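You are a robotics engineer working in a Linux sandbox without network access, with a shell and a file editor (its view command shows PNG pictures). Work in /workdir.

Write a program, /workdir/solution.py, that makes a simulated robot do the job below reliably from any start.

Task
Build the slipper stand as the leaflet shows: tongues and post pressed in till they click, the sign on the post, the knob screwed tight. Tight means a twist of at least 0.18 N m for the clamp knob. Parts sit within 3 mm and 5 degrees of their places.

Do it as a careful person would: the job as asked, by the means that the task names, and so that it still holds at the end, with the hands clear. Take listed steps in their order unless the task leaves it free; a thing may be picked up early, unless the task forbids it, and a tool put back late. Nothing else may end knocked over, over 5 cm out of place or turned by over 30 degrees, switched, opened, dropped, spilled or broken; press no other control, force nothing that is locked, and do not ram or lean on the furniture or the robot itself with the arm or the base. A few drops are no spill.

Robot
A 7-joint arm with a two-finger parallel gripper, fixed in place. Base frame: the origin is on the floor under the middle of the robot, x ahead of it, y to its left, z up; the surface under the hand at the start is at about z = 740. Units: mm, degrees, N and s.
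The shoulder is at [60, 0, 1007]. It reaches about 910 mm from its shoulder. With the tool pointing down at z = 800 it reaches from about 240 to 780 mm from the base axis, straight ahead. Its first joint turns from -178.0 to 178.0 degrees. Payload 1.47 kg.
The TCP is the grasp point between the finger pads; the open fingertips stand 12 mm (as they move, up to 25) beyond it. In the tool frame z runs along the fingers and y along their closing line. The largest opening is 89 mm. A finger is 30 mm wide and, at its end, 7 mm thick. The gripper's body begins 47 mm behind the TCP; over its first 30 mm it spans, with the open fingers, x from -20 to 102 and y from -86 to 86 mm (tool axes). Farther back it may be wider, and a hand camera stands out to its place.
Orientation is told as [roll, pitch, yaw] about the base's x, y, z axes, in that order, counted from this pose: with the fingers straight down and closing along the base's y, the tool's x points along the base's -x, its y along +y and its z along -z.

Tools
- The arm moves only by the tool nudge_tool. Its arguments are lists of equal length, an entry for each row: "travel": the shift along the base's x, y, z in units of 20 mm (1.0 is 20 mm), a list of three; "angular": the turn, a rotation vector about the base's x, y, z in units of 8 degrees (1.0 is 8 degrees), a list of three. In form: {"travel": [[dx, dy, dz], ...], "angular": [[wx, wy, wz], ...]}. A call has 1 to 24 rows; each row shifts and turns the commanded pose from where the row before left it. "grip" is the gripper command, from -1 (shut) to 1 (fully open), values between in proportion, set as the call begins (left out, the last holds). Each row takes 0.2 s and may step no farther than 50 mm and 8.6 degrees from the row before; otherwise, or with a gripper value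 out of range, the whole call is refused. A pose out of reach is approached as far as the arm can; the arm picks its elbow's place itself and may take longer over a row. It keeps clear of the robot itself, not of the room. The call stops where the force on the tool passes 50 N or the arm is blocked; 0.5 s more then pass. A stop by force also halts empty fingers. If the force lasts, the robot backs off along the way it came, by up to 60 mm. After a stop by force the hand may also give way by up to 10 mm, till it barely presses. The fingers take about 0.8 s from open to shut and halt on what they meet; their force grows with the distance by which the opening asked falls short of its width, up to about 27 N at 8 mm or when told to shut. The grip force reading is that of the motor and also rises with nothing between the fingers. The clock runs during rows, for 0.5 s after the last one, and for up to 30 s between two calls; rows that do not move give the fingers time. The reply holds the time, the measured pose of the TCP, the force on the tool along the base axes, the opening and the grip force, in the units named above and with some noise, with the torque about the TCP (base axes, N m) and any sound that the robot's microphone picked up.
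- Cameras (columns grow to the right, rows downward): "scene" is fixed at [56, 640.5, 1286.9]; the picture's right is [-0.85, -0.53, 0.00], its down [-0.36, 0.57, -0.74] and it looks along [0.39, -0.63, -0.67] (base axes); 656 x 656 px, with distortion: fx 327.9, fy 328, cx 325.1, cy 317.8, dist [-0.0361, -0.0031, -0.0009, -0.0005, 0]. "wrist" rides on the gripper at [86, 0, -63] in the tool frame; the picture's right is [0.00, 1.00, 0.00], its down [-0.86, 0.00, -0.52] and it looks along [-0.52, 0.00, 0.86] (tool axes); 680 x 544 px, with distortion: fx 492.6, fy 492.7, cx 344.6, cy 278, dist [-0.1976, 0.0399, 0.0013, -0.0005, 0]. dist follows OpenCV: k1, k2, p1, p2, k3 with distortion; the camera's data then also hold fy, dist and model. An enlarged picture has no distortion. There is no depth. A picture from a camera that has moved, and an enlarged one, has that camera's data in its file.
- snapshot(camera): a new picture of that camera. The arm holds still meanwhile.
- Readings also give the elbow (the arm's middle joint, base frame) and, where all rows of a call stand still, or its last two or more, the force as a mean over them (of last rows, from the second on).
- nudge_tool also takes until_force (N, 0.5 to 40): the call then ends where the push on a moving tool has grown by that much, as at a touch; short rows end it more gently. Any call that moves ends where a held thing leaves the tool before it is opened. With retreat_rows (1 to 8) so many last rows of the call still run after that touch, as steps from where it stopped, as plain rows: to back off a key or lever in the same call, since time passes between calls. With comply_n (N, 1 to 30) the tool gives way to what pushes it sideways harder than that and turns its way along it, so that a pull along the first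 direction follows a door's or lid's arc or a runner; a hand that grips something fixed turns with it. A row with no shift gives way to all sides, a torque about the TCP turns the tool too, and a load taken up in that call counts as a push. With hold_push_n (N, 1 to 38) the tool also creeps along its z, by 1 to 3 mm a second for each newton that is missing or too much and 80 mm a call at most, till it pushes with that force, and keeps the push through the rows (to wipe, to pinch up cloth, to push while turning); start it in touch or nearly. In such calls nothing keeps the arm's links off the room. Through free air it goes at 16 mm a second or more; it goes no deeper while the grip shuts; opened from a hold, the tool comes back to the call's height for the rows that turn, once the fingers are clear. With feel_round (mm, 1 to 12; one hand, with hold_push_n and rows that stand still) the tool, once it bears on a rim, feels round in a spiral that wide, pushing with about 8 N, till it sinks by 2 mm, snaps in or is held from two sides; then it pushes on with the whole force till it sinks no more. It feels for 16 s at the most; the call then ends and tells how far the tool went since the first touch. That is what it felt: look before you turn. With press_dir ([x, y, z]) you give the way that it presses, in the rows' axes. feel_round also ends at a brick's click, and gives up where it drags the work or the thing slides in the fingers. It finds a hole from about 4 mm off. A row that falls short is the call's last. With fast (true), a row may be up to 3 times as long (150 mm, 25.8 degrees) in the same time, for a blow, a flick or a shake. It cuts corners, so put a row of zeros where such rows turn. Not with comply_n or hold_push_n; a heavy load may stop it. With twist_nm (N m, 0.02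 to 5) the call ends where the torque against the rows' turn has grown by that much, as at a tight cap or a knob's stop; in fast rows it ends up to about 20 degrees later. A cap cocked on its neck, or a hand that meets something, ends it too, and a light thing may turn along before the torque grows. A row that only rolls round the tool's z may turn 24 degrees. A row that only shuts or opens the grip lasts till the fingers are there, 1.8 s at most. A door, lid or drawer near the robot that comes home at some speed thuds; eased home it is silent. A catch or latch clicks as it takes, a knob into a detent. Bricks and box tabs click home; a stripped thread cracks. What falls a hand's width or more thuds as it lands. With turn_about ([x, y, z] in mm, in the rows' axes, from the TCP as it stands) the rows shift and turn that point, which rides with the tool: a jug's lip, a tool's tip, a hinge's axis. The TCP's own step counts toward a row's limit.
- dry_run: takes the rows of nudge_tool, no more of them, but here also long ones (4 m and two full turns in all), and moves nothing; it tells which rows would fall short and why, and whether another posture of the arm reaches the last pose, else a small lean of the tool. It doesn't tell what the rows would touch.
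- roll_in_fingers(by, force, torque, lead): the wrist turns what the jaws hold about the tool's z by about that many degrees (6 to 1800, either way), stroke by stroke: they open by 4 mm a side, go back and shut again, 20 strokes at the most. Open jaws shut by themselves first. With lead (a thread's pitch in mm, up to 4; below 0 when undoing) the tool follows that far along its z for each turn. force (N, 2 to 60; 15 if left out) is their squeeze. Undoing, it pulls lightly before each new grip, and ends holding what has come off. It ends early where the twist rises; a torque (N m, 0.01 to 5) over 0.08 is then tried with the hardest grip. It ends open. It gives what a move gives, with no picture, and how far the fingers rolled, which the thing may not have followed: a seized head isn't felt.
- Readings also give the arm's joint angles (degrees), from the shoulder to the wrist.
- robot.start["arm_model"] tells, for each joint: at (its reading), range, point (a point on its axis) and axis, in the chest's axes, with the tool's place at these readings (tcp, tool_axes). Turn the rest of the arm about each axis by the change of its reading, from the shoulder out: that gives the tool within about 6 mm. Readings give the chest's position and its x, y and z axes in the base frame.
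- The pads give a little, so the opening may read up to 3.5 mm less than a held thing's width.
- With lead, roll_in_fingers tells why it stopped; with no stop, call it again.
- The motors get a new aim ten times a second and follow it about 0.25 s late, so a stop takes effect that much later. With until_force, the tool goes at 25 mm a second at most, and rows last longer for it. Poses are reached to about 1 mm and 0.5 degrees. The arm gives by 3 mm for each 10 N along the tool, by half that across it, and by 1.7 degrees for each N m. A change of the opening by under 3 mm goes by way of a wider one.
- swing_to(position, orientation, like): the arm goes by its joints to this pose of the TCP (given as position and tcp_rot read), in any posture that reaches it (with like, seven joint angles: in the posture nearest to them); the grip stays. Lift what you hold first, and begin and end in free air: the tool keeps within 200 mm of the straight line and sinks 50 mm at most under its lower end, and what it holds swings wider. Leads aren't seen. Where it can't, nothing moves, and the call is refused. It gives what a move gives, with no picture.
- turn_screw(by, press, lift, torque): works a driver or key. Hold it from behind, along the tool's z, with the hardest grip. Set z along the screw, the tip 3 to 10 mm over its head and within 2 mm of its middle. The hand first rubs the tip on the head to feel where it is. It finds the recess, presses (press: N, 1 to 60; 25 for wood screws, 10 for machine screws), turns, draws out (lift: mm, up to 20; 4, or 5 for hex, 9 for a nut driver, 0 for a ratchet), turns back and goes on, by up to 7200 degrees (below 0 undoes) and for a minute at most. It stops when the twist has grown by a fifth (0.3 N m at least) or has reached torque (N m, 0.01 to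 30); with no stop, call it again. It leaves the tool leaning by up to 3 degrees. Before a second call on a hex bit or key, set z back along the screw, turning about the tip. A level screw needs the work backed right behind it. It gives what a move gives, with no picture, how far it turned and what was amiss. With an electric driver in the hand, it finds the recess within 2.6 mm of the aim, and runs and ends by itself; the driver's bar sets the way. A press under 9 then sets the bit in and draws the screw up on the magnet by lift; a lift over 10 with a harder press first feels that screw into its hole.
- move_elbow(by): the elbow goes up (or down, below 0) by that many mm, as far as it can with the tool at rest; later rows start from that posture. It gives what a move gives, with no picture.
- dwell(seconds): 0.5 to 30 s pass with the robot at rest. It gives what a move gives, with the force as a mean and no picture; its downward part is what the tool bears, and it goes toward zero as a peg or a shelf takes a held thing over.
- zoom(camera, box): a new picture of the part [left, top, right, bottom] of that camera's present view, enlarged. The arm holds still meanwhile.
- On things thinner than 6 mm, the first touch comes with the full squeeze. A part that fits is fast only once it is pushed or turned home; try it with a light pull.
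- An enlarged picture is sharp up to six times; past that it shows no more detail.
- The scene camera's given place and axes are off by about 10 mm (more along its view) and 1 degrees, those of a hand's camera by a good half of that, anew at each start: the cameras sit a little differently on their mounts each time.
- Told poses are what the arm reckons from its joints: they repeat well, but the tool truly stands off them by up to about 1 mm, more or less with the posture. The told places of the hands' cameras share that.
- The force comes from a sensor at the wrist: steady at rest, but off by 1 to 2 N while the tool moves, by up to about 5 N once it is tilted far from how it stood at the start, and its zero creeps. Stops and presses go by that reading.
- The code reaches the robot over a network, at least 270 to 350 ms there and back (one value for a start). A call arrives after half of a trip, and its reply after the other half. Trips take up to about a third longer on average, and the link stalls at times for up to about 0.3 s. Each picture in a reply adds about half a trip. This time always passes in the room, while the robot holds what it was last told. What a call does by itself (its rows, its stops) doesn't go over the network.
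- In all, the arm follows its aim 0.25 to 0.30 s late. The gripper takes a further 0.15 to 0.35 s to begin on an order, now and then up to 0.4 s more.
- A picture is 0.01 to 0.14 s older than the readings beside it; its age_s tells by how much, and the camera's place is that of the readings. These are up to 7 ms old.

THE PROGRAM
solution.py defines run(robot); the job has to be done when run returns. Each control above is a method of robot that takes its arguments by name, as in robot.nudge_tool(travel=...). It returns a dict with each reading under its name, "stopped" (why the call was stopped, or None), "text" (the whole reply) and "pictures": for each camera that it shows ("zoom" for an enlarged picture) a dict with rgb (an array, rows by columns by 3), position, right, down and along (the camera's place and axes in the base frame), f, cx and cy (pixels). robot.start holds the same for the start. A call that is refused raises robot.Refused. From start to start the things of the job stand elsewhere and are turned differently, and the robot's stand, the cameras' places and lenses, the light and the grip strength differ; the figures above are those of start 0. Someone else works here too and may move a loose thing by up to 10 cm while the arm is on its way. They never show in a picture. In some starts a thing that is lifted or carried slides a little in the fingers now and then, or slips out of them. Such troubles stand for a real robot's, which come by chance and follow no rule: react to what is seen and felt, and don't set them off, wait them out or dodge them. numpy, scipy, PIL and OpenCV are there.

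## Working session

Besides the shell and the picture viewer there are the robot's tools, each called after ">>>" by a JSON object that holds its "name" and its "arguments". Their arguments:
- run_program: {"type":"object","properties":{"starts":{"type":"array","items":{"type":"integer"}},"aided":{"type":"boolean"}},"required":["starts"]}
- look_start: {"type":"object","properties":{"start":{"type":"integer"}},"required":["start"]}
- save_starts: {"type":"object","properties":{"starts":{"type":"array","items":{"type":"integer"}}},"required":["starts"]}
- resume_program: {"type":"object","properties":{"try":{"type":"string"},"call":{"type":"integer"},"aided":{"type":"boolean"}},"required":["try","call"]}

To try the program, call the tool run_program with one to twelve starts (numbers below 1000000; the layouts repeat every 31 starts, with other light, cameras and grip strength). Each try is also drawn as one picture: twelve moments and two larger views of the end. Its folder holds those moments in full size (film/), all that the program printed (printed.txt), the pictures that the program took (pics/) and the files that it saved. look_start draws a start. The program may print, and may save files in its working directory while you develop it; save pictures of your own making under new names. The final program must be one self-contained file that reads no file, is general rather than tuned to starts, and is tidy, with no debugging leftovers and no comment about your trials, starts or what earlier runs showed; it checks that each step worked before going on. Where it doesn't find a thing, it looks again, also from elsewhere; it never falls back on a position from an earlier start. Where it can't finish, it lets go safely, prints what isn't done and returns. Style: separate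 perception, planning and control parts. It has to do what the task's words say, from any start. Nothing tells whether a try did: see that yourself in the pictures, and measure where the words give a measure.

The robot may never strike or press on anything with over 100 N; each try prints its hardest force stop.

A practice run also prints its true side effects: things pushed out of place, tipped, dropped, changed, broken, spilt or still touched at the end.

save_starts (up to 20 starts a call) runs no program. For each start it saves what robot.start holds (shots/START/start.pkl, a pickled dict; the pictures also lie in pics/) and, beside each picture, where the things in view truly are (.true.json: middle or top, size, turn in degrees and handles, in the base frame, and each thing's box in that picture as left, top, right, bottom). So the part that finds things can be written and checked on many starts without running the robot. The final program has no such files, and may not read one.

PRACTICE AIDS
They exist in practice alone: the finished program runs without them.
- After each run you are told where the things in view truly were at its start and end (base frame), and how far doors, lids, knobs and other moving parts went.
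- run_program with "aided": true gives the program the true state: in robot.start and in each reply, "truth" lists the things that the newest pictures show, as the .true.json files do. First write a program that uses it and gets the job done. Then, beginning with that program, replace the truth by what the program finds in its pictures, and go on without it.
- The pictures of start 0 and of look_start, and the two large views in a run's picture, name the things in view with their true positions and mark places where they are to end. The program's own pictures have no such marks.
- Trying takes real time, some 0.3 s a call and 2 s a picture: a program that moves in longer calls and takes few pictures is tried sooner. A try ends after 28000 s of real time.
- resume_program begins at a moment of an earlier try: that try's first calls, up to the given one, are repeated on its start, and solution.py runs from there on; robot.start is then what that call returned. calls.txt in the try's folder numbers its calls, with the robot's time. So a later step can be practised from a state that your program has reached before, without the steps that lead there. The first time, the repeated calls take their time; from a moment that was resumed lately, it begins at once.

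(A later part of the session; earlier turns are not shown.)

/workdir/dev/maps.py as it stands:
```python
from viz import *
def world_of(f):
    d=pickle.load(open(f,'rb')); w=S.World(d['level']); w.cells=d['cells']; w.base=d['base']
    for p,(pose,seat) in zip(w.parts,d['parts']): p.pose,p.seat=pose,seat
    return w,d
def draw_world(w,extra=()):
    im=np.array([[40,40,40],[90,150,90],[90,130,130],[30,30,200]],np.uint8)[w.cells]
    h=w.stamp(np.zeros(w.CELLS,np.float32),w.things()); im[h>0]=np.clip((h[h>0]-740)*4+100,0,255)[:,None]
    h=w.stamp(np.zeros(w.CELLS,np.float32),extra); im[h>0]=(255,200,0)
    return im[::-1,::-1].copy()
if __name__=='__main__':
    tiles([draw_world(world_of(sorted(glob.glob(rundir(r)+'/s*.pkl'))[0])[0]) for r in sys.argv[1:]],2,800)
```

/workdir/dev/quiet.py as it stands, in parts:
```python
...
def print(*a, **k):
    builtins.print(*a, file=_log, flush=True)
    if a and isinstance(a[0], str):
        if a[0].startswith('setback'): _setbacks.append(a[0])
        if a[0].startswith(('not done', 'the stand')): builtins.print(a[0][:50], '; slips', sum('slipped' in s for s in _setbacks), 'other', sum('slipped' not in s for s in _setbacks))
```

>>> {"name": "run_program", "arguments": {"starts": [1000,1001,1002,1003,1004,1005,1006,1007,1008,1009,1010,1011], "aided": false}}

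```text
start 1000: the program ran to its end; ended at 696 s after 262 calls; force stops 0; side effects: none; picture: runs/025_start1000/film.png
truly, at the start (base frame, mm): slipper stand base middle [416.0, 8.0, 753.0], turned -24.0 degrees; slipper sign middle [660.0, 75.0, 758.0], turned -73.0 degrees; short tongue middle [679.0, -196.0, 746.0], turned -77.0 degrees; short tongue middle [603.0, 249.0, 746.0], turned -106.0 degrees; long tongue middle [636.0, 357.0, 746.0], turned -103.0 degrees; long tongue middle [664.0, -104.0, 746.0], turned -83.0 degrees; stand post middle [749.0, 94.0, 749.0], turned 176.0 degrees; clamp knob middle [403.0, 356.0, 754.0], turned -19.0 degrees
truly, at the end (base frame, mm): slipper stand base middle [415.0, 8.0, 753.0], turned -24.0 degrees; slipper sign middle [416.0, 7.0, 974.0], turned -25.0 degrees; short tongue middle [338.0, -3.0, 815.0], turned -23.0 degrees; short tongue middle [458.0, -58.0, 815.0], turned -23.0 degrees; long tongue middle [373.0, 73.0, 840.0], turned 155.0 degrees; long tongue middle [493.0, 19.0, 840.0], turned 155.0 degrees; stand post middle [415.0, 8.0, 876.0], turned -24.0 degrees; clamp knob middle [415.0, 8.0, 1006.0], turned -88.0 degrees
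the stand is built

start 1001: the program ran to its end; ended at 1236 s after 529 calls; force stops 0; side effects: none; picture: runs/025_start1001/film.png
truly, at the start (base frame, mm): slipper stand base middle [436.0, -59.0, 753.0], turned -62.0 degrees; slipper sign middle [623.0, -114.0, 758.0], turned -114.0 degrees; short tongue middle [549.0, -371.0, 746.0], turned -97.0 degrees; short tongue middle [669.0, 60.0, 746.0], turned -86.0 degrees; long tongue middle [700.0, 162.0, 746.0], turned -73.0 degrees; long tongue middle [618.0, -278.0, 746.0], turned -76.0 degrees; stand post middle [755.0, -111.0, 749.0], turned -180.0 degrees; clamp knob middle [379.0, 157.0, 754.0], turned 14.0 degrees; small nine tile middle [500.0, 255.0, 749.0], turned -78.0 degrees; small two tile middle [575.0, 255.0, 749.0], turned -65.0 degrees; small zero tile middle [500.0, 330.0, 749.0], turned -155.0 degrees; small six tile middle [575.0, 330.0, 749.0], turned -105.0 degrees; per sack tile middle [650.0, 320.0, 748.0], turned -110.0 degrees; small seven tile middle [500.0, 400.0, 749.0], turned -70.0 degrees
truly, at the end (base frame, mm): slipper stand base middle [436.0, -59.0, 753.0], turned -62.0 degrees; slipper sign middle [436.0, -59.0, 974.0], turned -62.0 degrees; short tongue middle [429.0, -137.0, 815.0], turned -64.0 degrees; short tongue middle [368.0, -20.0, 815.0], turned -64.0 degrees; long tongue middle [443.0, 19.0, 840.0], turned 118.0 degrees; long tongue middle [504.0, -98.0, 840.0], turned 118.0 degrees; stand post middle [436.0, -59.0, 876.0], turned -63.0 degrees; clamp knob middle [436.0, -59.0, 1006.0], turned -39.0 degrees; small nine tile middle [500.0, 255.0, 749.0], turned -78.0 degrees; small zero tile middle [500.0, 330.0, 749.0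], turned -155.0 degrees; small seven tile middle [500.0, 400.0, 749.0], turned -70.0 degrees; small two tile middle [575.0, 255.0, 749.0], turned -65.0 degrees; small six tile middle [575.0, 330.0, 749.0], turned -105.0 degrees
setback while mounting the post: the post is no longer where it was
setback while mounting the short tongue: the short tongue slipped out of the fingers
setback while mounting the short tongue: the short tongue has slid too far in the fingers
setback while mounting the sign: the sign is no longer where it was
the stand is built

start 1002: the program ran to its end; ended at 854 s after 330 calls; force stops 0; side effects: none; picture: runs/025_start1002/film.png
truly, at the start (base frame, mm): slipper stand base middle [595.0, 1.0, 753.0], turned -92.0 degrees; slipper sign middle [440.0, -25.0, 758.0], turned 99.0 degrees; short tongue middle [646.0, -319.0, 746.0], turned -99.0 degrees; short tongue middle [665.0, 170.0, 746.0], turned -90.0 degrees; long tongue middle [609.0, 255.0, 746.0], turned -78.0 degrees; long tongue middle [588.0, -187.0, 746.0], turned -73.0 degrees; stand post middle [768.0, 40.0, 749.0], turned 180.0 degrees; clamp knob middle [733.0, 331.0, 754.0], turned 95.0 degrees; small nine tile middle [500.0, 355.0, 749.0], turned -78.0 degrees; small zero tile middle [500.0, 430.0, 749.0], turned -155.0 degrees; small two tile middle [575.0, 355.0, 749.0], turned -65.0 degrees; small seven tile middle [500.0, 500.0, 749.0], turned -70.0 degrees; small six tile middle [575.0, 430.0, 749.0], turned -105.0 degrees; small one tile middle [575.0, 500.0, 749.0], turned -98.0 degrees
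truly, at the end (base frame, mm): slipper stand base middle [595.0, 1.0, 753.0], turned -92.0 degrees; slipper sign middle [595.0, 1.0, 974.0], turned 88.0 degrees; short tongue middle [555.0, 69.0, 815.0], turned -92.0 degrees; short tongue middle [550.0, -63.0, 815.0], turned -93.0 degrees; long tongue middle [634.0, -66.0, 840.0], turned -92.0 degrees; long tongue middle [639.0, 66.0, 840.0], turned -92.0 degrees; stand post middle [595.0, 1.0, 876.0], turned -92.0 degrees; clamp knob middle [595.0, 1.0, 1006.0], turned -7.0 degrees
the stand is built

start 1003: the program ran to its end; ended at 793 s after 307 calls; force stops 0; side effects: none; picture: runs/025_start1003/film.png
truly, at the start (base frame, mm): slipper stand base middle [571.0, -27.0, 753.0], turned 19.0 degrees; slipper sign middle [444.0, -236.0, 758.0], turned 69.0 degrees; short tongue middle [594.0, -293.0, 746.0], turned -63.0 degrees; short tongue middle [606.0, 126.0, 746.0], turned -91.0 degrees; long tongue middle [738.0, 269.0, 746.0], turned -107.0 degrees; long tongue middle [640.0, -188.0, 746.0], turned -87.0 degrees; stand post middle [755.0, -7.0, 749.0], turned -179.0 degrees; clamp knob middle [471.0, 138.0, 754.0], turned -61.0 degrees
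truly, at the end (base frame, mm): slipper stand base middle [571.0, -28.0, 753.0], turned 18.0 degrees; slipper sign middle [571.0, -27.0, 974.0], turned -161.0 degrees; short tongue middle [521.0, -88.0, 815.0], turned 20.0 degrees; short tongue middle [647.0, -46.0, 815.0], turned 19.0 degrees; long tongue middle [495.0, -9.0, 840.0], turned -162.0 degrees; long tongue middle [620.0, 33.0, 840.0], turned 19.0 degrees; stand post middle [571.0, -28.0, 876.0], turned 19.0 degrees; clamp knob middle [571.0, -28.0, 1006.0], turned -104.0 degrees; small nine tile middle [500.0, 355.0, 749.0], turned -78.0 degrees; small zero tile middle [500.0, 430.0, 749.0], turned -155.0 degrees; small two tile middle [575.0, 355.0, 749.0], turned -65.0 degrees
the stand is built

start 1004: the program ran to its end; ended at 742 s after 275 calls; force stops 0; side effects: none; picture: runs/025_start1004/film.png
truly, at the start (base frame, mm): slipper stand base middle [456.0, 10.0, 753.0], turned -117.0 degrees; slipper sign middle [598.0, -336.0, 758.0], turned -90.0 degrees; short tongue middle [733.0, -343.0, 746.0], turned -110.0 degrees; short tongue middle [674.0, 110.0, 746.0], turned -111.0 degrees; long tongue middle [712.0, 204.0, 746.0], turned -94.0 degrees; long tongue middle [720.0, -245.0, 746.0], turned -90.0 degrees; stand post middle [715.0, -84.0, 749.0], turned 155.0 degrees; clamp knob middle [712.0, 285.0, 754.0], turned -17.0 degrees
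truly, at the end (base frame, mm): slipper stand base middle [456.0, 10.0, 753.0], turned -117.0 degrees; slipper sign middle [456.0, 10.0, 974.0], turned -118.0 degrees; short tongue middle [388.0, -30.0, 815.0], turned -119.0 degrees; short tongue middle [449.0, 88.0, 815.0], turned -119.0 degrees; long tongue middle [463.0, -68.0, 840.0], turned 63.0 degrees; long tongue middle [523.0, 49.0, 840.0], turned 63.0 degrees; stand post middle [456.0, 10.0, 876.0], turned -118.0 degrees; clamp knob middle [456.0, 10.0, 1006.0], turned -65.0 degrees
the stand is built

start 1005: the program ran to its end; ended at 802 s after 316 calls; force stops 0; side effects: none; picture: runs/025_start1005/film.png
truly, at the start (base frame, mm): slipper stand base middle [606.0, -1.0, 753.0], turned -95.0 degrees; slipper sign middle [403.0, 22.0, 758.0], turned -111.0 degrees; short tongue middle [680.0, -303.0, 746.0], turned -80.0 degrees; short tongue middle [578.0, 164.0, 746.0], turned -92.0 degrees; long tongue middle [678.0, 240.0, 746.0], turned -90.0 degrees; long tongue middle [648.0, -197.0, 746.0], turned -96.0 degrees; stand post middle [745.0, 0.0, 749.0], turned -179.0 degrees; clamp knob middle [520.0, -214.0, 754.0], turned -71.0 degrees; small nine tile middle [500.0, 355.0, 749.0], turned -78.0 degrees; small two tile middle [575.0, 355.0, 749.0], turned -65.0 degrees; small zero tile middle [500.0, 430.0, 749.0], turned -155.0 degrees; small six tile middle [575.0, 430.0, 749.0], turned -105.0 degrees; small seven tile middle [500.0, 500.0, 749.0], turned -70.0 degrees; per sack tile middle [650.0, 420.0, 748.0], turned -110.0 degrees; small one tile middle [575.0, 500.0, 749.0], turned -98.0 degrees
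truly, at the end (base frame, mm): slipper stand base middle [605.0, -1.0, 753.0], turned -95.0 degrees; slipper sign middle [605.0, -1.0, 974.0], turned -95.0 degrees; short tongue middle [568.0, 68.0, 815.0], turned -96.0 degrees; short tongue middle [558.0, -63.0, 815.0], turned -96.0 degrees; long tongue middle [641.0, -70.0, 840.0], turned -95.0 degrees; long tongue middle [652.0, 61.0, 840.0], turned -95.0 degrees; stand post middle [605.0, -1.0, 876.0], turned -95.0 degrees; clamp knob middle [605.0, -1.0, 1006.0], turned -71.0 degrees
the stand is built

start 1006: the program ran to its end; ended at 768 s after 277 calls; force stops 0; side effects: none; picture: runs/025_start1006/film.png
truly, at the start (base frame, mm): slipper stand base middle [579.0, -8.0, 753.0], turned -1.0 degrees; slipper sign middle [411.0, -127.0, 758.0], turned 7.0 degrees; short tongue middle [529.0, -301.0, 746.0], turned -64.0 degrees; short tongue middle [634.0, 164.0, 746.0], turned -77.0 degrees; long tongue middle [677.0, 262.0, 746.0], turned -80.0 degrees; long tongue middle [636.0, -188.0, 746.0], turned -85.0 degrees; stand post middle [765.0, -22.0, 749.0], turned -179.0 degrees; clamp knob middle [381.0, 126.0, 754.0], turned 54.0 degrees
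truly, at the end (base frame, mm): slipper stand base middle [578.0, -6.0, 753.0], turned -2.0 degrees; slipper sign middle [578.0, -6.0, 974.0], turned -1.0 degrees; short tongue middle [643.0, -51.0, 815.0], turned -2.0 degrees; short tongue middle [511.0, -46.0, 815.0], turned -2.0 degrees; long tongue middle [646.0, 33.0, 840.0], turned 179.0 degrees; long tongue middle [514.0, 38.0, 840.0], turned -2.0 degrees; stand post middle [578.0, -6.0, 876.0], turned -2.0 degrees; clamp knob middle [578.0, -6.0, 1006.0], turned 17.0 degrees; small nine tile middle [500.0, 355.0, 749.0], turned -78.0 degrees; small zero tile middle [500.0, 430.0, 749.0], turned -155.0 degrees; small two tile middle [575.0, 355.0, 749.0], turned -65.0 degrees
the stand is built

start 1007: the program ran to its end; ended at 832 s after 303 calls; force stops 0; side effects: none; picture: runs/025_start1007/film.png
truly, at the start (base frame, mm): slipper stand base middle [503.0, 20.0, 753.0], turned 3.0 degrees; slipper sign middle [481.0, -304.0, 758.0], turned 113.0 degrees; short tongue middle [621.0, -291.0, 746.0], turned -100.0 degrees; short tongue middle [731.0, 183.0, 746.0], turned -86.0 degrees; long tongue middle [574.0, 267.0, 746.0], turned -86.0 degrees; long tongue middle [685.0, -195.0, 746.0], turned -88.0 degrees; stand post middle [729.0, -3.0, 749.0], turned -180.0 degrees; clamp knob middle [497.0, -181.0, 754.0], turned 160.0 degrees
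truly, at the end (base frame, mm): slipper stand base middle [503.0, 20.0, 753.0], turned 3.0 degrees; slipper sign middle [503.0, 20.0, 974.0], turned -176.0 degrees; short tongue middle [571.0, -18.0, 815.0], turned 4.0 degrees; short tongue middle [439.0, -26.0, 815.0], turned 4.0 degrees; long tongue middle [566.0, 66.0, 840.0], turned -177.0 degrees; long tongue middle [434.0, 58.0, 840.0], turned 4.0 degrees; stand post middle [503.0, 20.0, 876.0], turned 3.0 degrees; clamp knob middle [503.0, 20.0, 1006.0], turned 178.0 degrees
setback while mounting the short tongue: the short tongue slipped out of the fingers
the stand is built

start 1008: the program ran to its end; ended at 726 s after 280 calls; force stops 0; side effects: none; picture: runs/025_start1008/film.png
truly, at the start (base frame, mm): slipper stand base middle [467.0, 42.0, 753.0], turned -159.0 degrees; slipper sign middle [447.0, -216.0, 758.0], turned 146.0 degrees; short tongue middle [612.0, -271.0, 746.0], turned -82.0 degrees; short tongue middle [626.0, 223.0, 746.0], turned -89.0 degrees; long tongue middle [725.0, 332.0, 746.0], turned -100.0 degrees; long tongue middle [669.0, -158.0, 746.0], turned -86.0 degrees; stand post middle [705.0, 33.0, 749.0], turned 173.0 degrees; clamp knob middle [594.0, 308.0, 754.0], turned -107.0 degrees; small nine tile middle [500.0, 405.0, 749.0], turned -78.0 degrees; small two tile middle [575.0, 405.0, 749.0], turned -65.0 degrees
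truly, at the end (base frame, mm): slipper stand base middle [467.0, 43.0, 753.0], turned -158.0 degrees; slipper sign middle [467.0, 42.0, 974.0], turned -158.0 degrees; short tongue middle [513.0, 106.0, 815.0], turned -157.0 degrees; short tongue middle [390.0, 57.0, 815.0], turned -157.0 degrees; long tongue middle [421.0, -21.0, 840.0], turned 21.0 degrees; long tongue middle [544.0, 28.0, 840.0], turned 21.0 degrees; stand post middle [467.0, 43.0, 876.0], turned -158.0 degrees; clamp knob middle [467.0, 43.0, 1006.0], turned -166.0 degrees
the stand is built

start 1009: the program ran to its end; ended at 979 s after 368 calls; force stops 0; side effects: none; picture: runs/025_start1009/film.png
truly, at the start (base frame, mm): slipper stand base middle [439.0, -149.0, 753.0], turned 1.0 degrees; slipper sign middle [629.0, -417.0, 758.0], turned 175.0 degrees; short tongue middle [619.0, -340.0, 746.0], turned -102.0 degrees; short tongue middle [537.0, 45.0, 746.0], turned -107.0 degrees; long tongue middle [687.0, 203.0, 746.0], turned -78.0 degrees; long tongue middle [671.0, -260.0, 746.0], turned -88.0 degrees; stand post middle [650.0, -52.0, 749.0], turned -179.0 degrees; clamp knob middle [503.0, 134.0, 754.0], turned 174.0 degrees
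truly, at the end (base frame, mm): slipper stand base middle [439.0, -150.0, 753.0], turned 1.0 degrees; slipper sign middle [439.0, -150.0, 974.0], turned -178.0 degrees; short tongue middle [374.0, -193.0, 815.0], turned 2.0 degrees; short tongue middle [506.0, -190.0, 815.0], turned 1.0 degrees; long tongue middle [372.0, -109.0, 840.0], turned 1.0 degrees; long tongue middle [504.0, -106.0, 840.0], turned 1.0 degrees; stand post middle [439.0, -150.0, 876.0], turned 2.0 degrees; clamp knob middle [439.0, -150.0, 1006.0], turned 116.0 degrees; small nine tile middle [500.0, 305.0, 749.0], turned -78.0 degrees; small zero tile middle [500.0, 380.0, 749.0], turned -155.0 degrees; small two tile middle [575.0, 305.0, 749.0], turned -65.0 degrees; small seven tile middle [500.0, 450.0, 749.0], turned -70.0 degrees; small six tile middle [575.0, 380.0, 749.0], turned -105.0 degrees
setback while mounting the post: the post slipped out of the fingers
setback while mounting the short tongue: the short tongue slipped out of the fingers
the stand is built

start 1010: the program ran to its end; ended at 1225 s after 592 calls; force stops 0; side effects: none; picture: runs/025_start1010/film.png
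truly, at the start (base frame, mm): slipper stand base middle [555.0, 25.0, 753.0], turned -174.0 degrees; slipper sign middle [487.0, -188.0, 758.0], turned 134.0 degrees; short tongue middle [668.0, -313.0, 746.0], turned -95.0 degrees; short tongue middle [755.0, 164.0, 746.0], turned -79.0 degrees; long tongue middle [661.0, 253.0, 746.0], turned -82.0 degrees; long tongue middle [678.0, -213.0, 746.0], turned -90.0 degrees; stand post middle [741.0, -27.0, 749.0], turned -179.0 degrees; clamp knob middle [468.0, 157.0, 754.0], turned 97.0 degrees
truly, at the end (base frame, mm): slipper stand base middle [555.0, 25.0, 753.0], turned -173.0 degrees; slipper sign middle [578.0, -33.0, 784.0], turned -174.0 degrees; short tongue middle [616.0, 74.0, 815.0], turned -173.0 degrees; short tongue middle [485.0, 59.0, 815.0], turned -174.0 degrees; long tongue middle [625.0, -9.0, 840.0], turned -173.0 degrees; long tongue middle [494.0, -24.0, 840.0], turned 7.0 degrees; stand post middle [555.0, 25.0, 876.0], turned -174.0 degrees; clamp knob middle [468.0, 157.0, 754.0], turned 97.0 degrees
setback while mounting the short tongue: the short tongue slipped out of the fingers
setback while mounting the sign: the sign slipped out of the fingers
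setback while mounting the sign: there is no way to take the sign
setback while mounting the sign: there is no way to take the sign
setback while mounting the sign: there is no way to take the sign
setback while mounting the sign: there is no way to take the sign
setback while mounting the sign: there is no way to take the sign
setback while mounting the sign: there is no way to take the sign
setback while mounting the sign: there is no way to take the sign
setback while mounting the sign: there is no way to take the sign
setback while mounting the sign: there is no way to take the sign
not done: mounting the sign, mounting the knob, tightening the knob

start 1011: the program ran to its end; ended at 761 s after 288 calls; force stops 0; side effects: none; picture: runs/025_start1011/film.png
truly, at the start (base frame, mm): slipper stand base middle [503.0, -69.0, 753.0], turned 3.0 degrees; slipper sign middle [468.0, -234.0, 758.0], turned -41.0 degrees; short tongue middle [624.0, -325.0, 746.0], turned -105.0 degrees; short tongue middle [762.0, 183.0, 746.0], turned -90.0 degrees; long tongue middle [673.0, 271.0, 746.0], turned -102.0 degrees; long tongue middle [695.0, -201.0, 746.0], turned -92.0 degrees; stand post middle [718.0, 2.0, 749.0], turned -160.0 degrees; clamp knob middle [546.0, 129.0, 754.0], turned -4.0 degrees; small nine tile middle [550.0, 355.0, 749.0], turned -78.0 degrees; small two tile middle [625.0, 355.0, 749.0], turned -65.0 degrees; small zero tile middle [550.0, 430.0, 749.0], turned -155.0 degrees; small six tile middle [625.0, 430.0, 749.0], turned -105.0 degrees
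truly, at the end (base frame, mm): slipper stand base middle [503.0, -69.0, 753.0], turned 3.0 degrees; slipper sign middle [503.0, -69.0, 974.0], turned 4.0 degrees; short tongue middle [439.0, -114.0, 815.0], turned 1.0 degrees; short tongue middle [571.0, -107.0, 815.0], turned 2.0 degrees; long tongue middle [567.0, -23.0, 840.0], turned -176.0 degrees; long tongue middle [435.0, -30.0, 840.0], turned 2.0 degrees; stand post middle [503.0, -69.0, 876.0], turned 2.0 degrees; clamp knob middle [503.0, -69.0, 1006.0], turned -62.0 degrees; small nine tile middle [550.0, 355.0, 749.0], turned -78.0 degrees
the stand is built
```

View /workdir/runs/025_start1010/film.png

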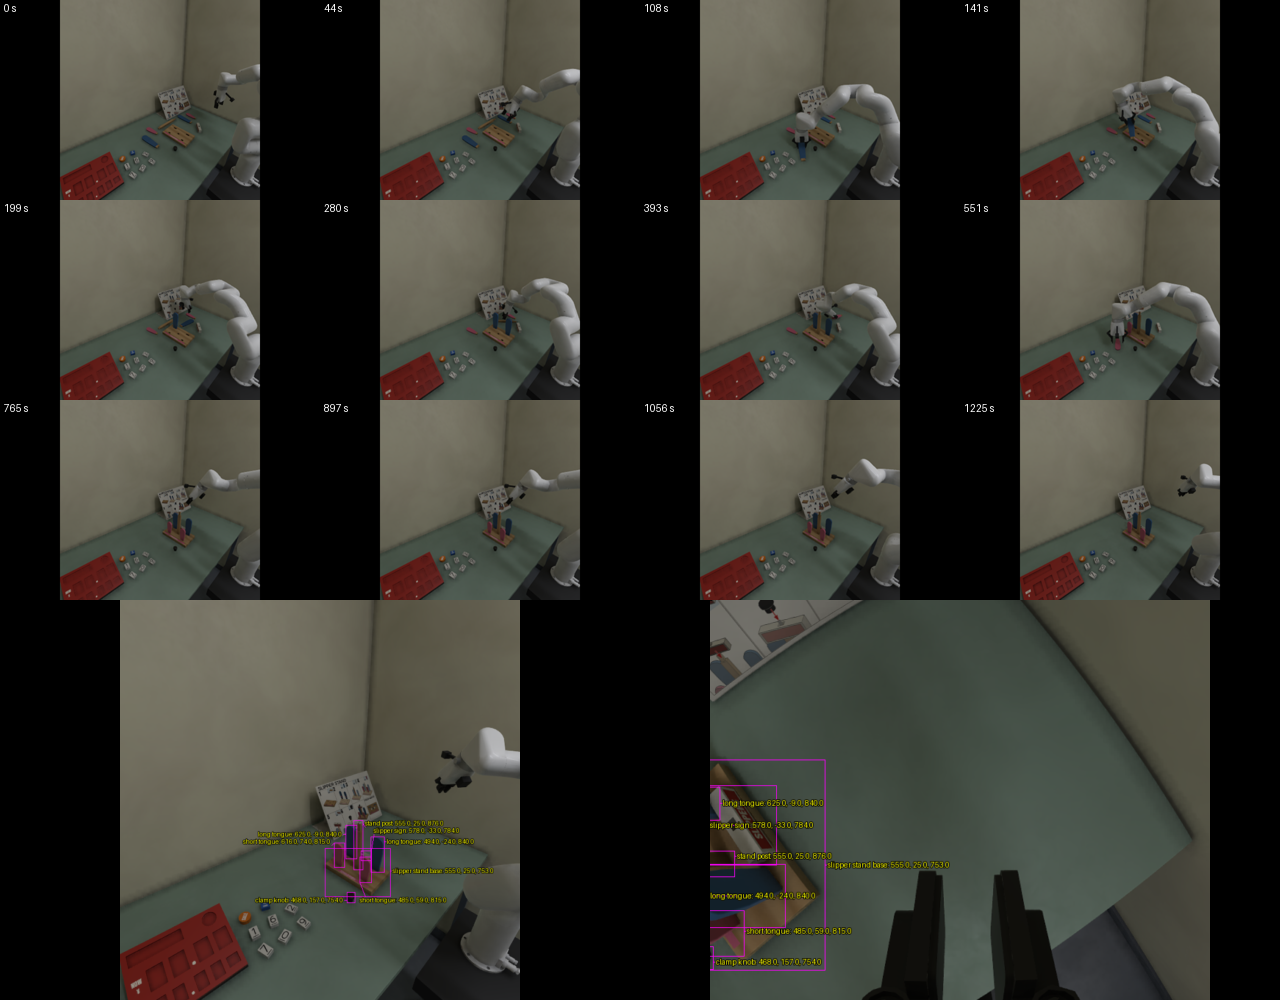

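```bash
cd /workdir && cp solution.py /tmp/sol_025.py && ls runs/025_start1010 runs/025_start1010/film && cat dev/hooks.py dev/quiet.py dev/r1.py
```

```text
runs/025_start1010:
calls.txt
film
film.png
pics
printed.txt
solution.py

runs/025_start1010/film:
00_0s.png
01_44s.png
02_108s.png
03_141s.png
04_199s.png
05_280s.png
06_393s.png
07_551s.png
08_765s.png
09_897s.png
10_1056s.png
11_1225s.png
import pickle, time as _time, functools
np.set_printoptions(suppress=True, precision=2, linewidth=200)
_B = {}
def _brief(o):
    keep = [l for l in o['text'].split('\n') if not l.startswith(('chest', 'elbow', 'joints allow', 'force' if 'mean force' in o else '$', 'grasp_force' if o['gripper_width'] > 60 else '$', '$' if _B.get('knob') else 'moment'))]
    return ' '.join(keep).replace('mean force','mf').replace('grasp_force','g').replace('position: ', '').replace('tcp_rot: ', '').replace('gripper_width', 'w').replace('joint angles', 'q').replace('; the commanded pose now lies on the row\'s line, as far along as the tool got','').replace('the force on the tool changed by as much as was asked','touch')
class _Spy:
    def __init__(s, r): s._r = r; s.start = r.start; s.Refused = r.Refused; s.n = 0
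    def __getattr__(s, name):
        def call(**kw):
            try: o = getattr(s._r, name)(**kw)
            except s.Refused as e: print('   REFUSED', name, kw if name == 'swing_to' else '', e); raise
            s.n += 1
            opts = {k: v for k, v in kw.items() if k not in ('travel', 'angular', 'camera', 'position', 'orientation', 'like')}
            if name == 'snapshot':
                b = _B.get('b'); print(f'   #{s.n} snap'); _B.setdefault('truths', []).append(o.get('truth'))
                if b: pickle.dump(dict(pic=o['pictures']['wrist'], pos=b.arm.reading['position'], rot=b.arm.reading['tcp_rot'], w=b.arm.reading['gripper_width'], mount=b.camera.mount, tint=b.camera.table_tint,
                    base=b.world.base, level=b.world.level, things=[(sh.name, p) for sh, p in b.world.things()], parts=[(p.pose, p.seat) for p in b.world.parts], held=b.held and b.held.shape.name, in_hand=b.in_hand, truth=o.get('truth')), open(f'v{s.n:03d}.pkl', 'wb'))
            else:
                print(f'   #{s.n} {name[:5]}{len(kw.get("travel", ()))}', opts or '', _brief(o), 'STOPPED' if o['stopped'] else '')
            return o
        return call
_fit_pose = fit_pose
def _trace(cls, name, show=None):
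    f = getattr(cls, name)
    @functools.wraps(f)
    def g(self, *a, **k):
        t = _time.process_time(); r = f(self, *a, **k)
        print(f'  {name} {_time.process_time()-t:.1f}s', show(self, r, *a) if show else '')
        return r
    setattr(cls, name, g)
def _p(M): return None if M is None else np.r_[M[:3, 3], Rotation.from_matrix(M[:3, :3]).as_rotvec(degrees=True)].round(2)
def _parts(b, *a): return [(p.shape.name, None if p.pose is None else (transform(p.pose, p.shape.middle).round(1).tolist(), p.pose[2, :3].round().tolist())) for p in b.world.parts if p.seat is None]
_trace(Builder, 'find_parts', _parts)
_trace(Builder, 'get_bearings', lambda b, r: (_p(b.camera.mount), _p(b.world.base)))
_trace(Builder, 'inspect', lambda b, r, part, place: (part.shape.name, place.round(), r, _p(b.world.pose_of(part)), None if b.world.pose_of(part) is None else transform(b.world.pose_of(part), part.shape.middle).round(1)))
_trace(Builder, 'survey', lambda b, r: [p.shape.name for p in b.world.parts if p is not b.held and b.world.pose_of(p) is None])
_trace(Planner, 'clearing', lambda s, r, *a: r and r.part.shape.name)
_trace(Planner, 'taking', lambda s, r, *a: r and (_p(r.grip.pose), r.grip.opening, round(r.cost, 2), _p(r.spot)))
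def fit_pose(shape, guess, views, freedom, others=(), reach=5.0, axes=np.eye(3), about=None):
    import sys
    r = _fit_pose(shape, guess, views, freedom, others, reach, axes, about); who = sys._getframe(1).f_code.co_name
    if who not in ('detect', '<listcomp>', 'calibrate', 'best_pose'):
        print(f'  fit {who} {shape.name} d', _p(inverse(guess) @ r.pose), f'seen {r.seen:.2f} agree {r.agreement:.2f}')
    return r
_init = Builder.__init__
def _new_init(self, robot):
    _init(self, _Spy(robot)); _B['b'] = self; self.first = robot.start
Builder.__init__ = _new_init

def save_state(b):
    pickle.dump(dict(mount=b.camera.mount, tint=b.camera.table_tint, cells=b.world.cells, clutter=b.world.clutter, base=b.world.base, level=b.world.level,
        parts=[(p.pose, p.seat) for p in b.world.parts], held=b.held and b.world.parts.index(b.held), in_hand=b.in_hand,
        start={k: v for k, v in b.first.items() if k != 'pictures'}, reading={k: v for k, v in b.arm.reading.items() if k != 'pictures'}), open(f's{b.robot.n:03d}.pkl', 'wb'))
def load_state(robot, path):
    d = pickle.load(open(path, 'rb')); now = robot.start; robot.start = d['start']
    b = Builder(robot); b.arm.reading = now if 'position' in now else d['reading']
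    b.camera.mount, b.camera.table_tint, b.world.cells, b.world.base, b.world.level = d['mount'], d['tint'], d['cells'], d['base'], d['level']
    for p, (pose, seat) in zip(b.world.parts, d['parts']): p.pose, p.seat = pose, seat
    b.world.clutter = d.get('clutter', b.world.blocked())
    b.held = None if d['held'] is None else b.world.parts[d['held']]; b.in_hand = d['in_hand']; b.done = {'finding the kit', 'laying out the parts'}; b.robot.n = int(path[-7:-4])
    return b
def _saving(name):
    f = getattr(Builder, name)
    def g(self, *a, **k):
        print('==', name, getattr(a[0], 'name', '') if a else '', 'at call', self.robot.n); save_state(self)
        return f(self, *a, **k)
    setattr(Builder, name, g)
for _n in ('mount', 'plug', 'hang_sign', 'start_knob', 'tighten', 'recover'): _saving(_n)

_NAMES = {'long tongue': 'long tongue', 'short tongue': 'short tongue', 'post': 'stand post', 'sign': 'sign', 'knob': 'knob'}
_inspect = Builder.inspect
def _checked_inspect(self, part, place, **k):
    _B['truths'] = []; r = _inspect(self, part, place, **k); pose = self.world.pose_of(part)
    at = place if pose is None else transform(pose, part.shape.middle)
    T = [t for tr in _B['truths'] if tr for t in (tr['things'] if isinstance(tr, dict) else tr) if _NAMES[part.shape.name] in t['name']]
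    t = min(T, key=lambda t: np.linalg.norm(np.array(t['centre']) - at), default=None)
    print('  INSPECT', self.robot.n, part.shape.name, r, 'at', at.round(), 'true', t and (t['centre'], t.get('tilt'), round(float(np.linalg.norm(np.array(t['centre']) - at)), 1)),
          'tilt', None if pose is None else round(float(np.degrees(np.arccos(np.clip(pose[2, 2], -1, 1))))), 'up', None if pose is None else pose[2, :3].round(2))
    return r
Builder.inspect = _checked_inspect
import builtins
_log = open('log.txt', 'w'); _setbacks = []
def print(*a, **k):
    builtins.print(*a, file=_log, flush=True)
    if a and isinstance(a[0], str):
        if a[0].startswith('setback'): _setbacks.append(a[0])
        if a[0].startswith(('not done', 'the stand')): builtins.print(a[0][:50], '; slips', sum('slipped' in s for s in _setbacks), 'other', sum('slipped' not in s for s in _setbacks))
def run(robot):
    b = load_state(robot, '/workdir/runs/021_start168/s647.pkl')
    b.plug()
```

```bash
cd /workdir && head -c 600 runs/025_start1010/calls.txt; echo; sed -n 285,320p runs/025_start1010/calls.txt | cut -c1-200; ls runs/025_start1010/pics | head -80 | tr '\n' ' '; cat dev/drops.py; ls dev; python3 -c "import mujoco" ; python3 -c "import pybullet"; nproc
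```

```text
1 1.9 s swing_to
2 3.9 s swing_to
3 5.9 s swing_to
4 6.2 s snapshot
5 8.2 s swing_to
6 8.6 s snapshot
7 11.2 s swing_to
8 11.6 s snapshot
9 13.4 s swing_to
10 13.7 s snapshot
11 16.4 s swing_to
12 16.8 s snapshot
13 18.8 s swing_to
14 19.1 s snapshot
15 30.6 s swing_to
16 32.7 s swing_to
17 34.7 s swing_to
18 35.0 s snapshot
19 37.9 s swing_to
20 40.1 s swing_to
21 42.2 s swing_to
22 44.2 s swing_to
23 44.5 s snapshot
24 47.2 s swing_to
25 49.0 s swing_to
26 49.3 s snapshot
27 52.8 s swing_to
28 54.8 s swing_to
29 55.1 s snapshot
30 86.7 s nudge_tool
31 88.7 s swing_to
32 90.7 s swing_to
33 91
285 585.6 s snapshot
286 589.4 s nudge_tool
287 590.8 s nudge_tool
288 592.1 s swing_to
289 593.1 s swing_to
290 594.8 s swing_to
291 596.3 s swing_to
292 597.8 s nudge_tool
293 599.5 s swing_to
294 601.3 s swing_to
295 602.5 s swing_to
296 603.8 s swing_to
297 605.1 s swing_to
298 606.2 s swing_to
299 606.6 s snapshot
300 608.8 s nudge_tool
301 611.6 s nudge_tool
302 613.7 s nudge_tool
303 616.3 s nudge_tool
304 617.7 s swing_to
305 618.9 s swing_to
306 620.1 s swing_to
307 622.5 s swing_to
308 624.7 s nudge_tool
309 628.3 s nudge_tool
310 630.6 s swing_to
311 632.1 s swing_to
312 633.5 s swing_to
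313 634.7 s swing_to
314 635.9 s swing_to
315 636.2 s snapshot
316 638.1 s swing_to
317 639.4 s swing_to
318 640.6 s swing_to
319 640.9 s snapshot
320 643.9 s swing_to
000_scene.json 000_scene.png 000_wrist.json 000_wrist.png 005_wrist.json 005_wrist.png 007_wrist.json 007_wrist.png 010_wrist.json 010_wrist.png 012_wrist.json 012_wrist.png 015_wrist.json 015_wrist.png 017_wrist.json 017_wrist.png 022_wrist.json 022_wrist.png 029_wrist.json 029_wrist.png 032_wrist.json 032_wrist.png 037_wrist.json 037_wrist.png 042_wrist.json 042_wrist.png 051_wrist.json 051_wrist.png 065_wrist.json 065_wrist.png 078_wrist.json 078_wrist.png 081_wrist.json 081_wrist.png 095_wrist.json 095_wrist.png 105_wrist.json 105_wrist.png 117_wrist.json 117_wrist.png 130_wrist.json 130_wrist.png 132_wrist.json 132_wrist.png 145_wrist.json 145_wrist.png 152_wrist.json 152_wrist.png 163_wrist.json 163_wrist.png 180_wrist.json 180_wrist.png 182_wrist.json 182_wrist.png 195_wrist.json 195_wrist.png 203_wrist.json 203_wrist.png 215_wrist.json 215_wrist.png 231_wrist.json 231_wrist.png 233_wrist.json 233_wrist.png 241_wrist.json 241_wrist.png 252_wrist.json 252_wrist.png 256_wrist.json 256_wrist.png 258_wrist.json 258_wrist.png 261_wrist.json 261_wrist.png 264_wrist.json 264_wrist.png 266_wrist.json 266_wrist.png 275_wrist.json 275_wrist.png _travel, _press = Builder.travel, Builder.press
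def _rng(b):
    if 'rng' not in _B: _B['rng'] = np.random.default_rng(int(b.first['pictures']['wrist']['rgb'].sum()) if 'pictures' in b.first else 0); _B['drops'] = 0
    return _B['rng']
def _release(b, poses):
    arm = b.arm; _B['drops'] += 1; g = float(np.clip(2 * (arm.opening + 14) / FULL_OPENING - 1, -1, 1))
    print('  DROP', b.robot.n, b.held.shape.name, transform(arm.pose @ b.in_hand, b.held.shape.middle).round())
    arm.follow([arm.pose, *poses], grip=g); arm.send(np.zeros((6, 6))); arm.shut(); b.check_hold()
def _dropping_travel(self, goal, like=None, opening=None):
    r = _rng(self)
    if self.held and _B['drops'] < 6 and r.random() < 0.33:
        path = self.planner.path(self.arm.pose, self.posture(), goal, self.skin(), like)
        if path:
            rise, across = path; K = self.planner.kinematics; arm = self.arm
            self.swing_through(rise)
            qs = np.vstack([np.linspace(a, b, 20) for a, b in itertools.pairwise(across)]); k = int(r.integers(2, len(qs) + 4))
            self.swing_through(across[:min(k, len(qs) - 1) // 20 + 1] + [qs[min(k, len(qs) - 1)]])
            _release(self, K.forward(qs[k:k + 3])[0] if k < len(qs) - 3 else [arm.pose])
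            return _travel(self, goal, like)
    return _travel(self, goal, like, opening)
def _dropping_press(self, seat, force, steer=True):
    r = _rng(self)
    if _B['drops'] < 7 and steer and r.random() < 0.1: _release(self, [self.arm.pose])
    return _press(self, seat, force, steer)
Builder.travel, Builder.press = _dropping_travel, _dropping_press
cal0.py
cam0.py
cases.py
col.py
drops.py
ev.sh
exp_common.py
feas.py
hooks.py
kin.py
lib0.py
log.sh
log.txt
maps.py
meas.py
mount6.npy
presses.py
quiet.py
r1.py
run_a.py
run_b.py
run_c.py
run_exp1.py
sign_face.py
slips.py
src_before_recovery
st.py
t_base.py
t_cal.py
t_dbg.py
t_detect.py
t_ik.py
t_insp.py
t_one.py
t_plan.py
t_prof.py
t_q.py
t_reach.py
t_seat.py
t_set.py
t_set2.py
t_show.py
t_show2.py
t_surv.py
t_sw.py
t_sw2.py
tile.py
v.py
viz.py
x_swing.py
z.py
2Traceback (most recent call last):
  File "<string>", line 1, in <module>
    import pybullet
ModuleNotFoundError: No module named 'pybullet'
```

```bash
cd /workdir && cat dev/t_plan.py; cat dev/ev.sh dev/log.sh; grep -h -B1 "slipped" runs/02[03]_*/log.txt | cut -c1-170
```

```text
from maps import *
import time
def truth(k):
    out={}
    for f in glob.glob(f'/workdir/shots/{k}/pics/*.true.json'):
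        for t in json.load(open(f))['things']: out[(t['name'],tuple(t['centre']))]=t
    return list(out.values())
def pose_of(t,sh):
    R=S.turn('z',t['yaw'])@(S.FLAT if t['tilt']>45 else np.eye(4))
    return S.shift(*t['centre'])@R@S.shift(*-sh.middle)
def synth(k):
    w=S.World(740.); T=truth(k); w.cells[:]=w.UNSEEN
    X,Y=np.indices(w.CELLS)*w.CELL+w.CORNER[:,None,None]
    ys=[t['centre'][1] for t in T if 'tongue' in t['name']]; lf=[t for t in T if 'leaflet' in t['name']]
    ymin=lf[0]['centre'][1]-255 if lf else min(ys)-200
    w.cells[(X>255)&(X<1020)&(Y>ymin)&(Y<750)]=w.FREE
    for t in T:
        sh=next((SH[n] for n,m in NAMES.items() if m in t['name']),None)
        if sh is S.BASE: w.base=pose_of(t,sh)
        elif sh: next(p for p in w.parts if p.shape is sh and p.pose is None).pose=pose_of(t,sh)
        elif 'leaflet' in t['name']: w.cells[(X>t['centre'][0]-98)&(abs(Y-t['centre'][1])<205)]=w.TAKEN
        else: w.cells[(abs(X-t['centre'][0])<max(t['size'][:2])/2)&(abs(Y-t['centre'][1])<max(t['size'][:2])/2)]=w.TAKEN
    tl=[t['centre'] for t in T if 'nine' in t['name']]
    if tl:
        for i,j in ((0,0),(0,1),(0,2),(1,0),(1,1),(1,2),(2,1),(2,2)): w.cells[(abs(X-tl[0][0]-75*i)<24)&(abs(Y-tl[0][1]-75*j)<22)]=w.TAKEN
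        w.cells[(X>tl[0][0]-10)&(Y>tl[0][1]+200)]=w.TAKEN
    if not lf:
        bx,by=w.base[:2,3]; far=max(S.transform(p.pose,p.shape.corners)[:,0].max() for p in w.parts if p.pose is not None and p.pose[1,3]<by+60)
        w.cells[(X>max(far+12,785))&(abs(Y-(by-285))<205)]=w.TAKEN
    return w,pickle.load(open(f'/workdir/shots/{k}/start.pkl','rb')),bool(lf),bool(tl)
class FakeArm:
    def __init__(s,b,start): s.joints=np.radians(start['joint angles']); s.pose=b.planner.kinematics.forward(s.joints)[0][0]; s.opening=88.
    def straight(s,*a): return False
class Dry(S.Builder):
    def __init__(s,w,start):
        s.world=w; s.planner=S.Planner(S.Kinematics(start),w); s.arm=FakeArm(s,start); s.held=None; s.log=[]; s.spots=[]
    def travel(s,goal,like=None,opening=None):
        if opening: s.arm.opening=opening
        p=s.planner.path(s.arm.pose,s.arm.joints,goal,s.skin(),like)
        if p is None: raise S.Setback(f'no path held={s.held and s.held.shape.name} {s.arm.pose[:3,3].round()} {goal[:3,3].round()} {goal[:3,2].round(1)}')
        s.arm.pose=goal; s.arm.joints=s.planner.kinematics.converge(goal[None],[p[1][-1]],ease=False)[0][0]
    def pick(s,part,grip):
        s.travel(S.shift(*45*S.way_out(grip.on(part.pose)))@grip.on(part.pose),grip.joints,grip.opening); s.was=S.transform(part.pose,part.shape.middle)
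        s.arm.pose=S.shift(z=30)@grip.on(part.pose); s.held,s.in_hand,part.pose=part,S.inverse(grip.pose),None; s.arm.opening=grip.width; s.grip=grip
    def put_down(s,spot,j):
        s.travel(S.shift(z=35)@spot@S.inverse(s.in_hand),j); s.held.pose=spot; s.spots.append((s.held.shape,spot))
        s.log.append(f'{s.held.shape.name[0]}>{np.linalg.norm(S.transform(spot,s.held.shape.middle)-s.was):.0f}'+(f'(c{s.grip.cost:.1f},o{s.grip.opening-s.grip.width:.0f})' if s.grip.cost>1 or s.grip.opening-s.grip.width<20 else '')); s.held=None
    def search(s,shape): pass
    def inspect(s,*a): pass
    def check_hold(s): pass
    def take_aim(s,reach): pass
    def check_seat(s,*a): pass
    def hover(s,seat,h):
        s.arm.pose=s.tool_for(seat); j,ok=s.planner.kinematics.converge(s.arm.pose[None],[s.arm.joints],ease=False); s.arm.joints=j[0]
        s.log.append(f'{s.held.shape.name[0].upper()}{"*" if 0.8<s.arm.pose[2,2]*-1<0.9 else ""}{s.planner.kinematics.strain(j)[0]:.1f}/{np.degrees(j[0,5]):.0f}'+('' if ok[0] else '!!'))
        s.held.seat=seat; s.held=None; s.arm.opening+=16; s.arm.pose=s.arm.pose@S.shift(z=-55); s.arm.joints=s.planner.kinematics.converge(s.arm.pose[None],[s.arm.joints],ease=False)[0][0]; raise StopIteration
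def sim(k):
    w,start,lf,tl=synth(k); b=Dry(w,start); t=time.time(); w0=draw_world(w)
    if any(p.pose is None for p in w.parts): b.log.append('MISSING')
    try:
        b.arm.pose=b.survey_poses()[-1]; b.arm.joints=b.planner.kinematics.solve(b.arm.pose,None)
        b.lay_out()
        for sh in S.ORDER:
            try: b.mount(sh)
            except StopIteration: pass
    except S.Setback as e: b.log.append('FAIL '+str(e))
    h=w.stamp(np.zeros(w.CELLS,np.float32),b.spots)[::-1,::-1]; w0[h>0]=w0[h>0]//2+np.array([127,100,0],np.uint8); cv2.putText(w0,str(k),(10,40),0,1.4,(0,255,255),3)
    return f'{k} '+' '.join(b.log)+f' {time.time()-t:.0f}s',w0
if __name__=='__main__':
    from multiprocessing import Pool
    ks=[int(a) for a in sys.argv[1:]] or range(31)
    with Pool(2) as P: R=P.map(sim,ks,1)
    print('\n'.join(r[0] for r in R)); tiles([r[1][:,100:760] for r in R],6 if len(R)>12 else 3,270 if len(R)>12 else 500)
#!/bin/bash
# usage: ev.sh run_start [from to]; events only
d=/workdir/runs/$(printf %03d ${1%%_*})_start${1#*_}
awk -v a=${2:-0} -v b=${3:-99999} '{ if (match($0,/^   #[0-9]+/)) n=substr($0,5,RLENGTH-4)+0; if (n>=a && n<=b) { if ($0 ~ /^setback/) print "[" n "] " $0; else if ($0 ~ /DROP|INSPECT|^ +survey|clearing|NOTE/) print } }' $d/log.txt | sed -E "s/ +/ /g; s/setback while [^:]*: //; s/\.0([],])/\1/g; s/\. /  /g; s/ +/ /g; s/ tongue//g; s/ out of the fingers//; s/ None up None//; s/INSPECT/I/; s/survey [0-9.]+s/sv/; s/'//g" | cut -c1-150
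#!/bin/bash
# usage: log.sh run_start from to  (call numbers); compact log
d=$(ls -d /workdir/runs/$(printf %03d ${1%%_*})_start*${1#*_} 2>/dev/null | head -1)
awk -v a=$2 -v b=$3 '{ if (match($0,/^   #[0-9]+/)) n=substr($0,5,RLENGTH-4)+0; if (n>=a && n<=b) print }' $(ls $d/log.txt $d/printed.txt 2>/dev/null | head -1) | grep -v ' snap$' | sed -E "s/ +/ /g; s/'//g; s/until_force/uf/; s/stopped in row [0-9]+: touch //; s/ t: [0-9.]+//; s/nudge/n/; s/ g: [0-9.]+//; s/([0-9]\.[0-9]{2})[0-9]+/\1/g" | cut -c1-${4:-190}
   #79 nudge1 {'grip': -0.6396396396396395} t: 175.7 [725.9, -144.3, 916.4] [-0.1, 14.7, -179.5] mf: [0.33, 0.07, 0.18] w: 16.1 g: 0.0 q: [-13.6, 33.6, 0.6, 83.2, 4.2, 49
setback while mounting the long tongue: the long tongue slipped out of the fingers
--
   #175 nudge1 {'grip': -0.6396396396396395} t: 388.8 [633.1, -258.7, 824.9] [0.1, 0.2, 177.2] mf: [0.7, -0.07, -0.32] w: 16.1 g: 0.1 q: [-23.8, 39.1, -0.6, 85.4, 0.5, 55
setback while mounting the short tongue: the short tongue slipped out of the fingers
--
   #76 nudge1 {'grip': -0.6396396396396395} t: 163.7 [668.3, 348.5, 791.1] [0.2, -0.4, 167.2] mf: [0.28, -0.07, 0.03] w: 16.1 g: 0.1 q: [29.7, 60.9, 0.2, 52.5, 0.0, 66.9,
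setback while mounting the long tongue: the long tongue slipped out of the fingers
--
   #112 nudge1 {'grip': -0.6396396396396395} t: 243.3 [674.4, 346.2, 796.7] [-0.1, -15.1, -12.9] mf: [0.13, -0.33, -0.54] w: 16.1 g: 0.0 q: [31.0, 50.4, 1.6, 74.0, -16.6,
setback while mounting the long tongue: the long tongue slipped out of the fingers
--
   #246 nudge1 {'grip': -0.6396396396396395} t: 532.8 [716.2, -189.4, 794.5] [0.0, 14.8, -167.3] mf: [0.0, -0.32, -0.56] w: 16.1 g: 0.0 q: [-18.4, 44.5, 0.9, 85.6, 11.3, 
setback while mounting the short tongue: the short tongue slipped out of the fingers
--
   #138 nudge1 {'grip': -0.6396396396396395} t: 316.1 [756.1, -110.5, 799.6] [-0.1, -15.2, -90.4] mf: [0.27, 0.14, -0.61] w: 16.0 g: 0.1 q: [-4.6, 59.6, 0.2, 54.8, -16.9,
setback while mounting the post: the post slipped out of the fingers
--
   #215 nudge1 {'grip': -0.6396396396396395} t: 493.8 [579.0, -328.6, 800.1] [-0.1, 0.2, -111.9] mf: [0.36, -0.5, -0.29] w: 16.0 g: 0.1 q: [-33.3, 38.7, 1.1, 90.3, -0.6, 
setback while mounting the short tongue: the short tongue slipped out of the fingers
--
   #271 nudge1 {'grip': -0.6396396396396395} t: 627.0 [644.1, 67.6, 799.5] [0.0, 0.2, -136.1] mf: [-0.11, -0.48, -0.31] w: 16.0 g: 0.0 q: [5.7, 33.9, 1.0, 98.7, -0.6, 47.
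setback while mounting the short tongue: the short tongue slipped out of the fingers
--
   #86 nudge1 {'grip': -0.6396396396396395} t: 198.1 [753.0, -106.2, 832.8] [0.0, 15.0, 173.4] mf: [-0.55, -0.01, 0.13] w: 16.0 g: 0.2 q: [-9.4, 43.2, 0.7, 81.8, 0.2, 40.
setback while mounting the long tongue: the long tongue slipped out of the fingers
--
   #156 nudge1 {'grip': -0.6396396396396395} t: 345.5 [725.0, 321.6, 1010.6] [-32.3, -51.0, 78.6] mf: [-0.75, 0.0, -0.14] w: 16.0 g: 0.0 q: [9.0, 28.6, 24.3, 96.1, 60.7, 
setback while mounting the long tongue: the long tongue slipped out of the fingers
--
   #364 nudge1 {'grip': -0.6396396396396395} t: 777.0 [592.5, 10.5, 943.8] [0.0, 0.2, 122.4] mf: [-1.04, 0.27, 0.24] w: 16.0 g: 0.1 q: [3.3, 12.9, -2.3, 104.8, 0.4, 62.2,
setback while mounting the sign: the sign slipped out of the fingers
--
   #57 nudge1 {'grip': -0.6396396396396395} t: 150.4 [553.2, -154.8, 832.5] [-0.1, 48.0, -111.6] mf: [0.63, 0.85, 0.84] w: 16.0 g: 0.1 q: [-43.2, 29.0, 9.4, 109.3, 47.4, 
setback while mounting the long tongue: the long tongue slipped out of the fingers
--
   #164 nudge1 {'grip': -0.6396396396396395} t: 376.5 [749.3, 92.8, 835.1] [-0.1, 47.9, -93.8] mf: [0.78, 1.65, 0.92] w: 16.0 g: 0.2 q: [-7.7, 57.5, 3.0, 61.5, 48.5, 71.8
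setback while mounting the post: the post slipped out of the fingers
--
   #47 nudge1 {'grip': -0.6396396396396395} t: 127.6 [544.7, -257.2, 838.5] [-0.2, -15.0, 176.1] mf: [-0.09, 0.14, -0.22] w: 16.1 g: 0.1 q: [-25.4, 33.8, -0.5, 90.0, -5.4
setback while mounting the long tongue: the long tongue slipped out of the fingers
--
   #85 nudge1 {'grip': -0.6396396396396395} t: 223.9 [547.2, -251.4, 797.6] [-0.2, 48.0, 178.3] mf: [0.08, 0.13, -0.2] w: 16.1 g: 0.0 q: [-50.1, 33.9, 4.1, 131.9, -56.0, 
setback while mounting the long tongue: the long tongue slipped out of the fingers
--
   #40 nudge1 {'grip': -0.6396396396396395} t: 105.4 [544.5, 234.1, 830.0] [0.0, 0.1, 178.1] mf: [-0.38, -0.15, -0.11] w: 16.0 g: 0.0 q: [26.2, 22.5, -0.4, 111.2, 0.2, 46
setback while mounting the long tongue: the long tongue slipped out of the fingers
```

```bash
cd /workdir && python3 -c "import mujoco; print(mujoco.__version__)"; cat dev/maps.py | head -40
```

```text
3.10.0
from viz import *
def world_of(f):
    d=pickle.load(open(f,'rb')); w=S.World(d['level']); w.cells=d['cells']; w.base=d['base']
    for p,(pose,seat) in zip(w.parts,d['parts']): p.pose,p.seat=pose,seat
    return w,d
def draw_world(w,extra=()):
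    im=np.array([[40,40,40],[90,150,90],[90,130,130],[30,30,200]],np.uint8)[w.cells]
    h=w.stamp(np.zeros(w.CELLS,np.float32),w.things()); im[h>0]=np.clip((h[h>0]-740)*4+100,0,255)[:,None]
    h=w.stamp(np.zeros(w.CELLS,np.float32),extra); im[h>0]=(255,200,0)
    return im[::-1,::-1].copy()
if __name__=='__main__':
    tiles([draw_world(world_of(sorted(glob.glob(rundir(r)+'/s*.pkl'))[0])[0]) for r in sys.argv[1:]],2,800)
```

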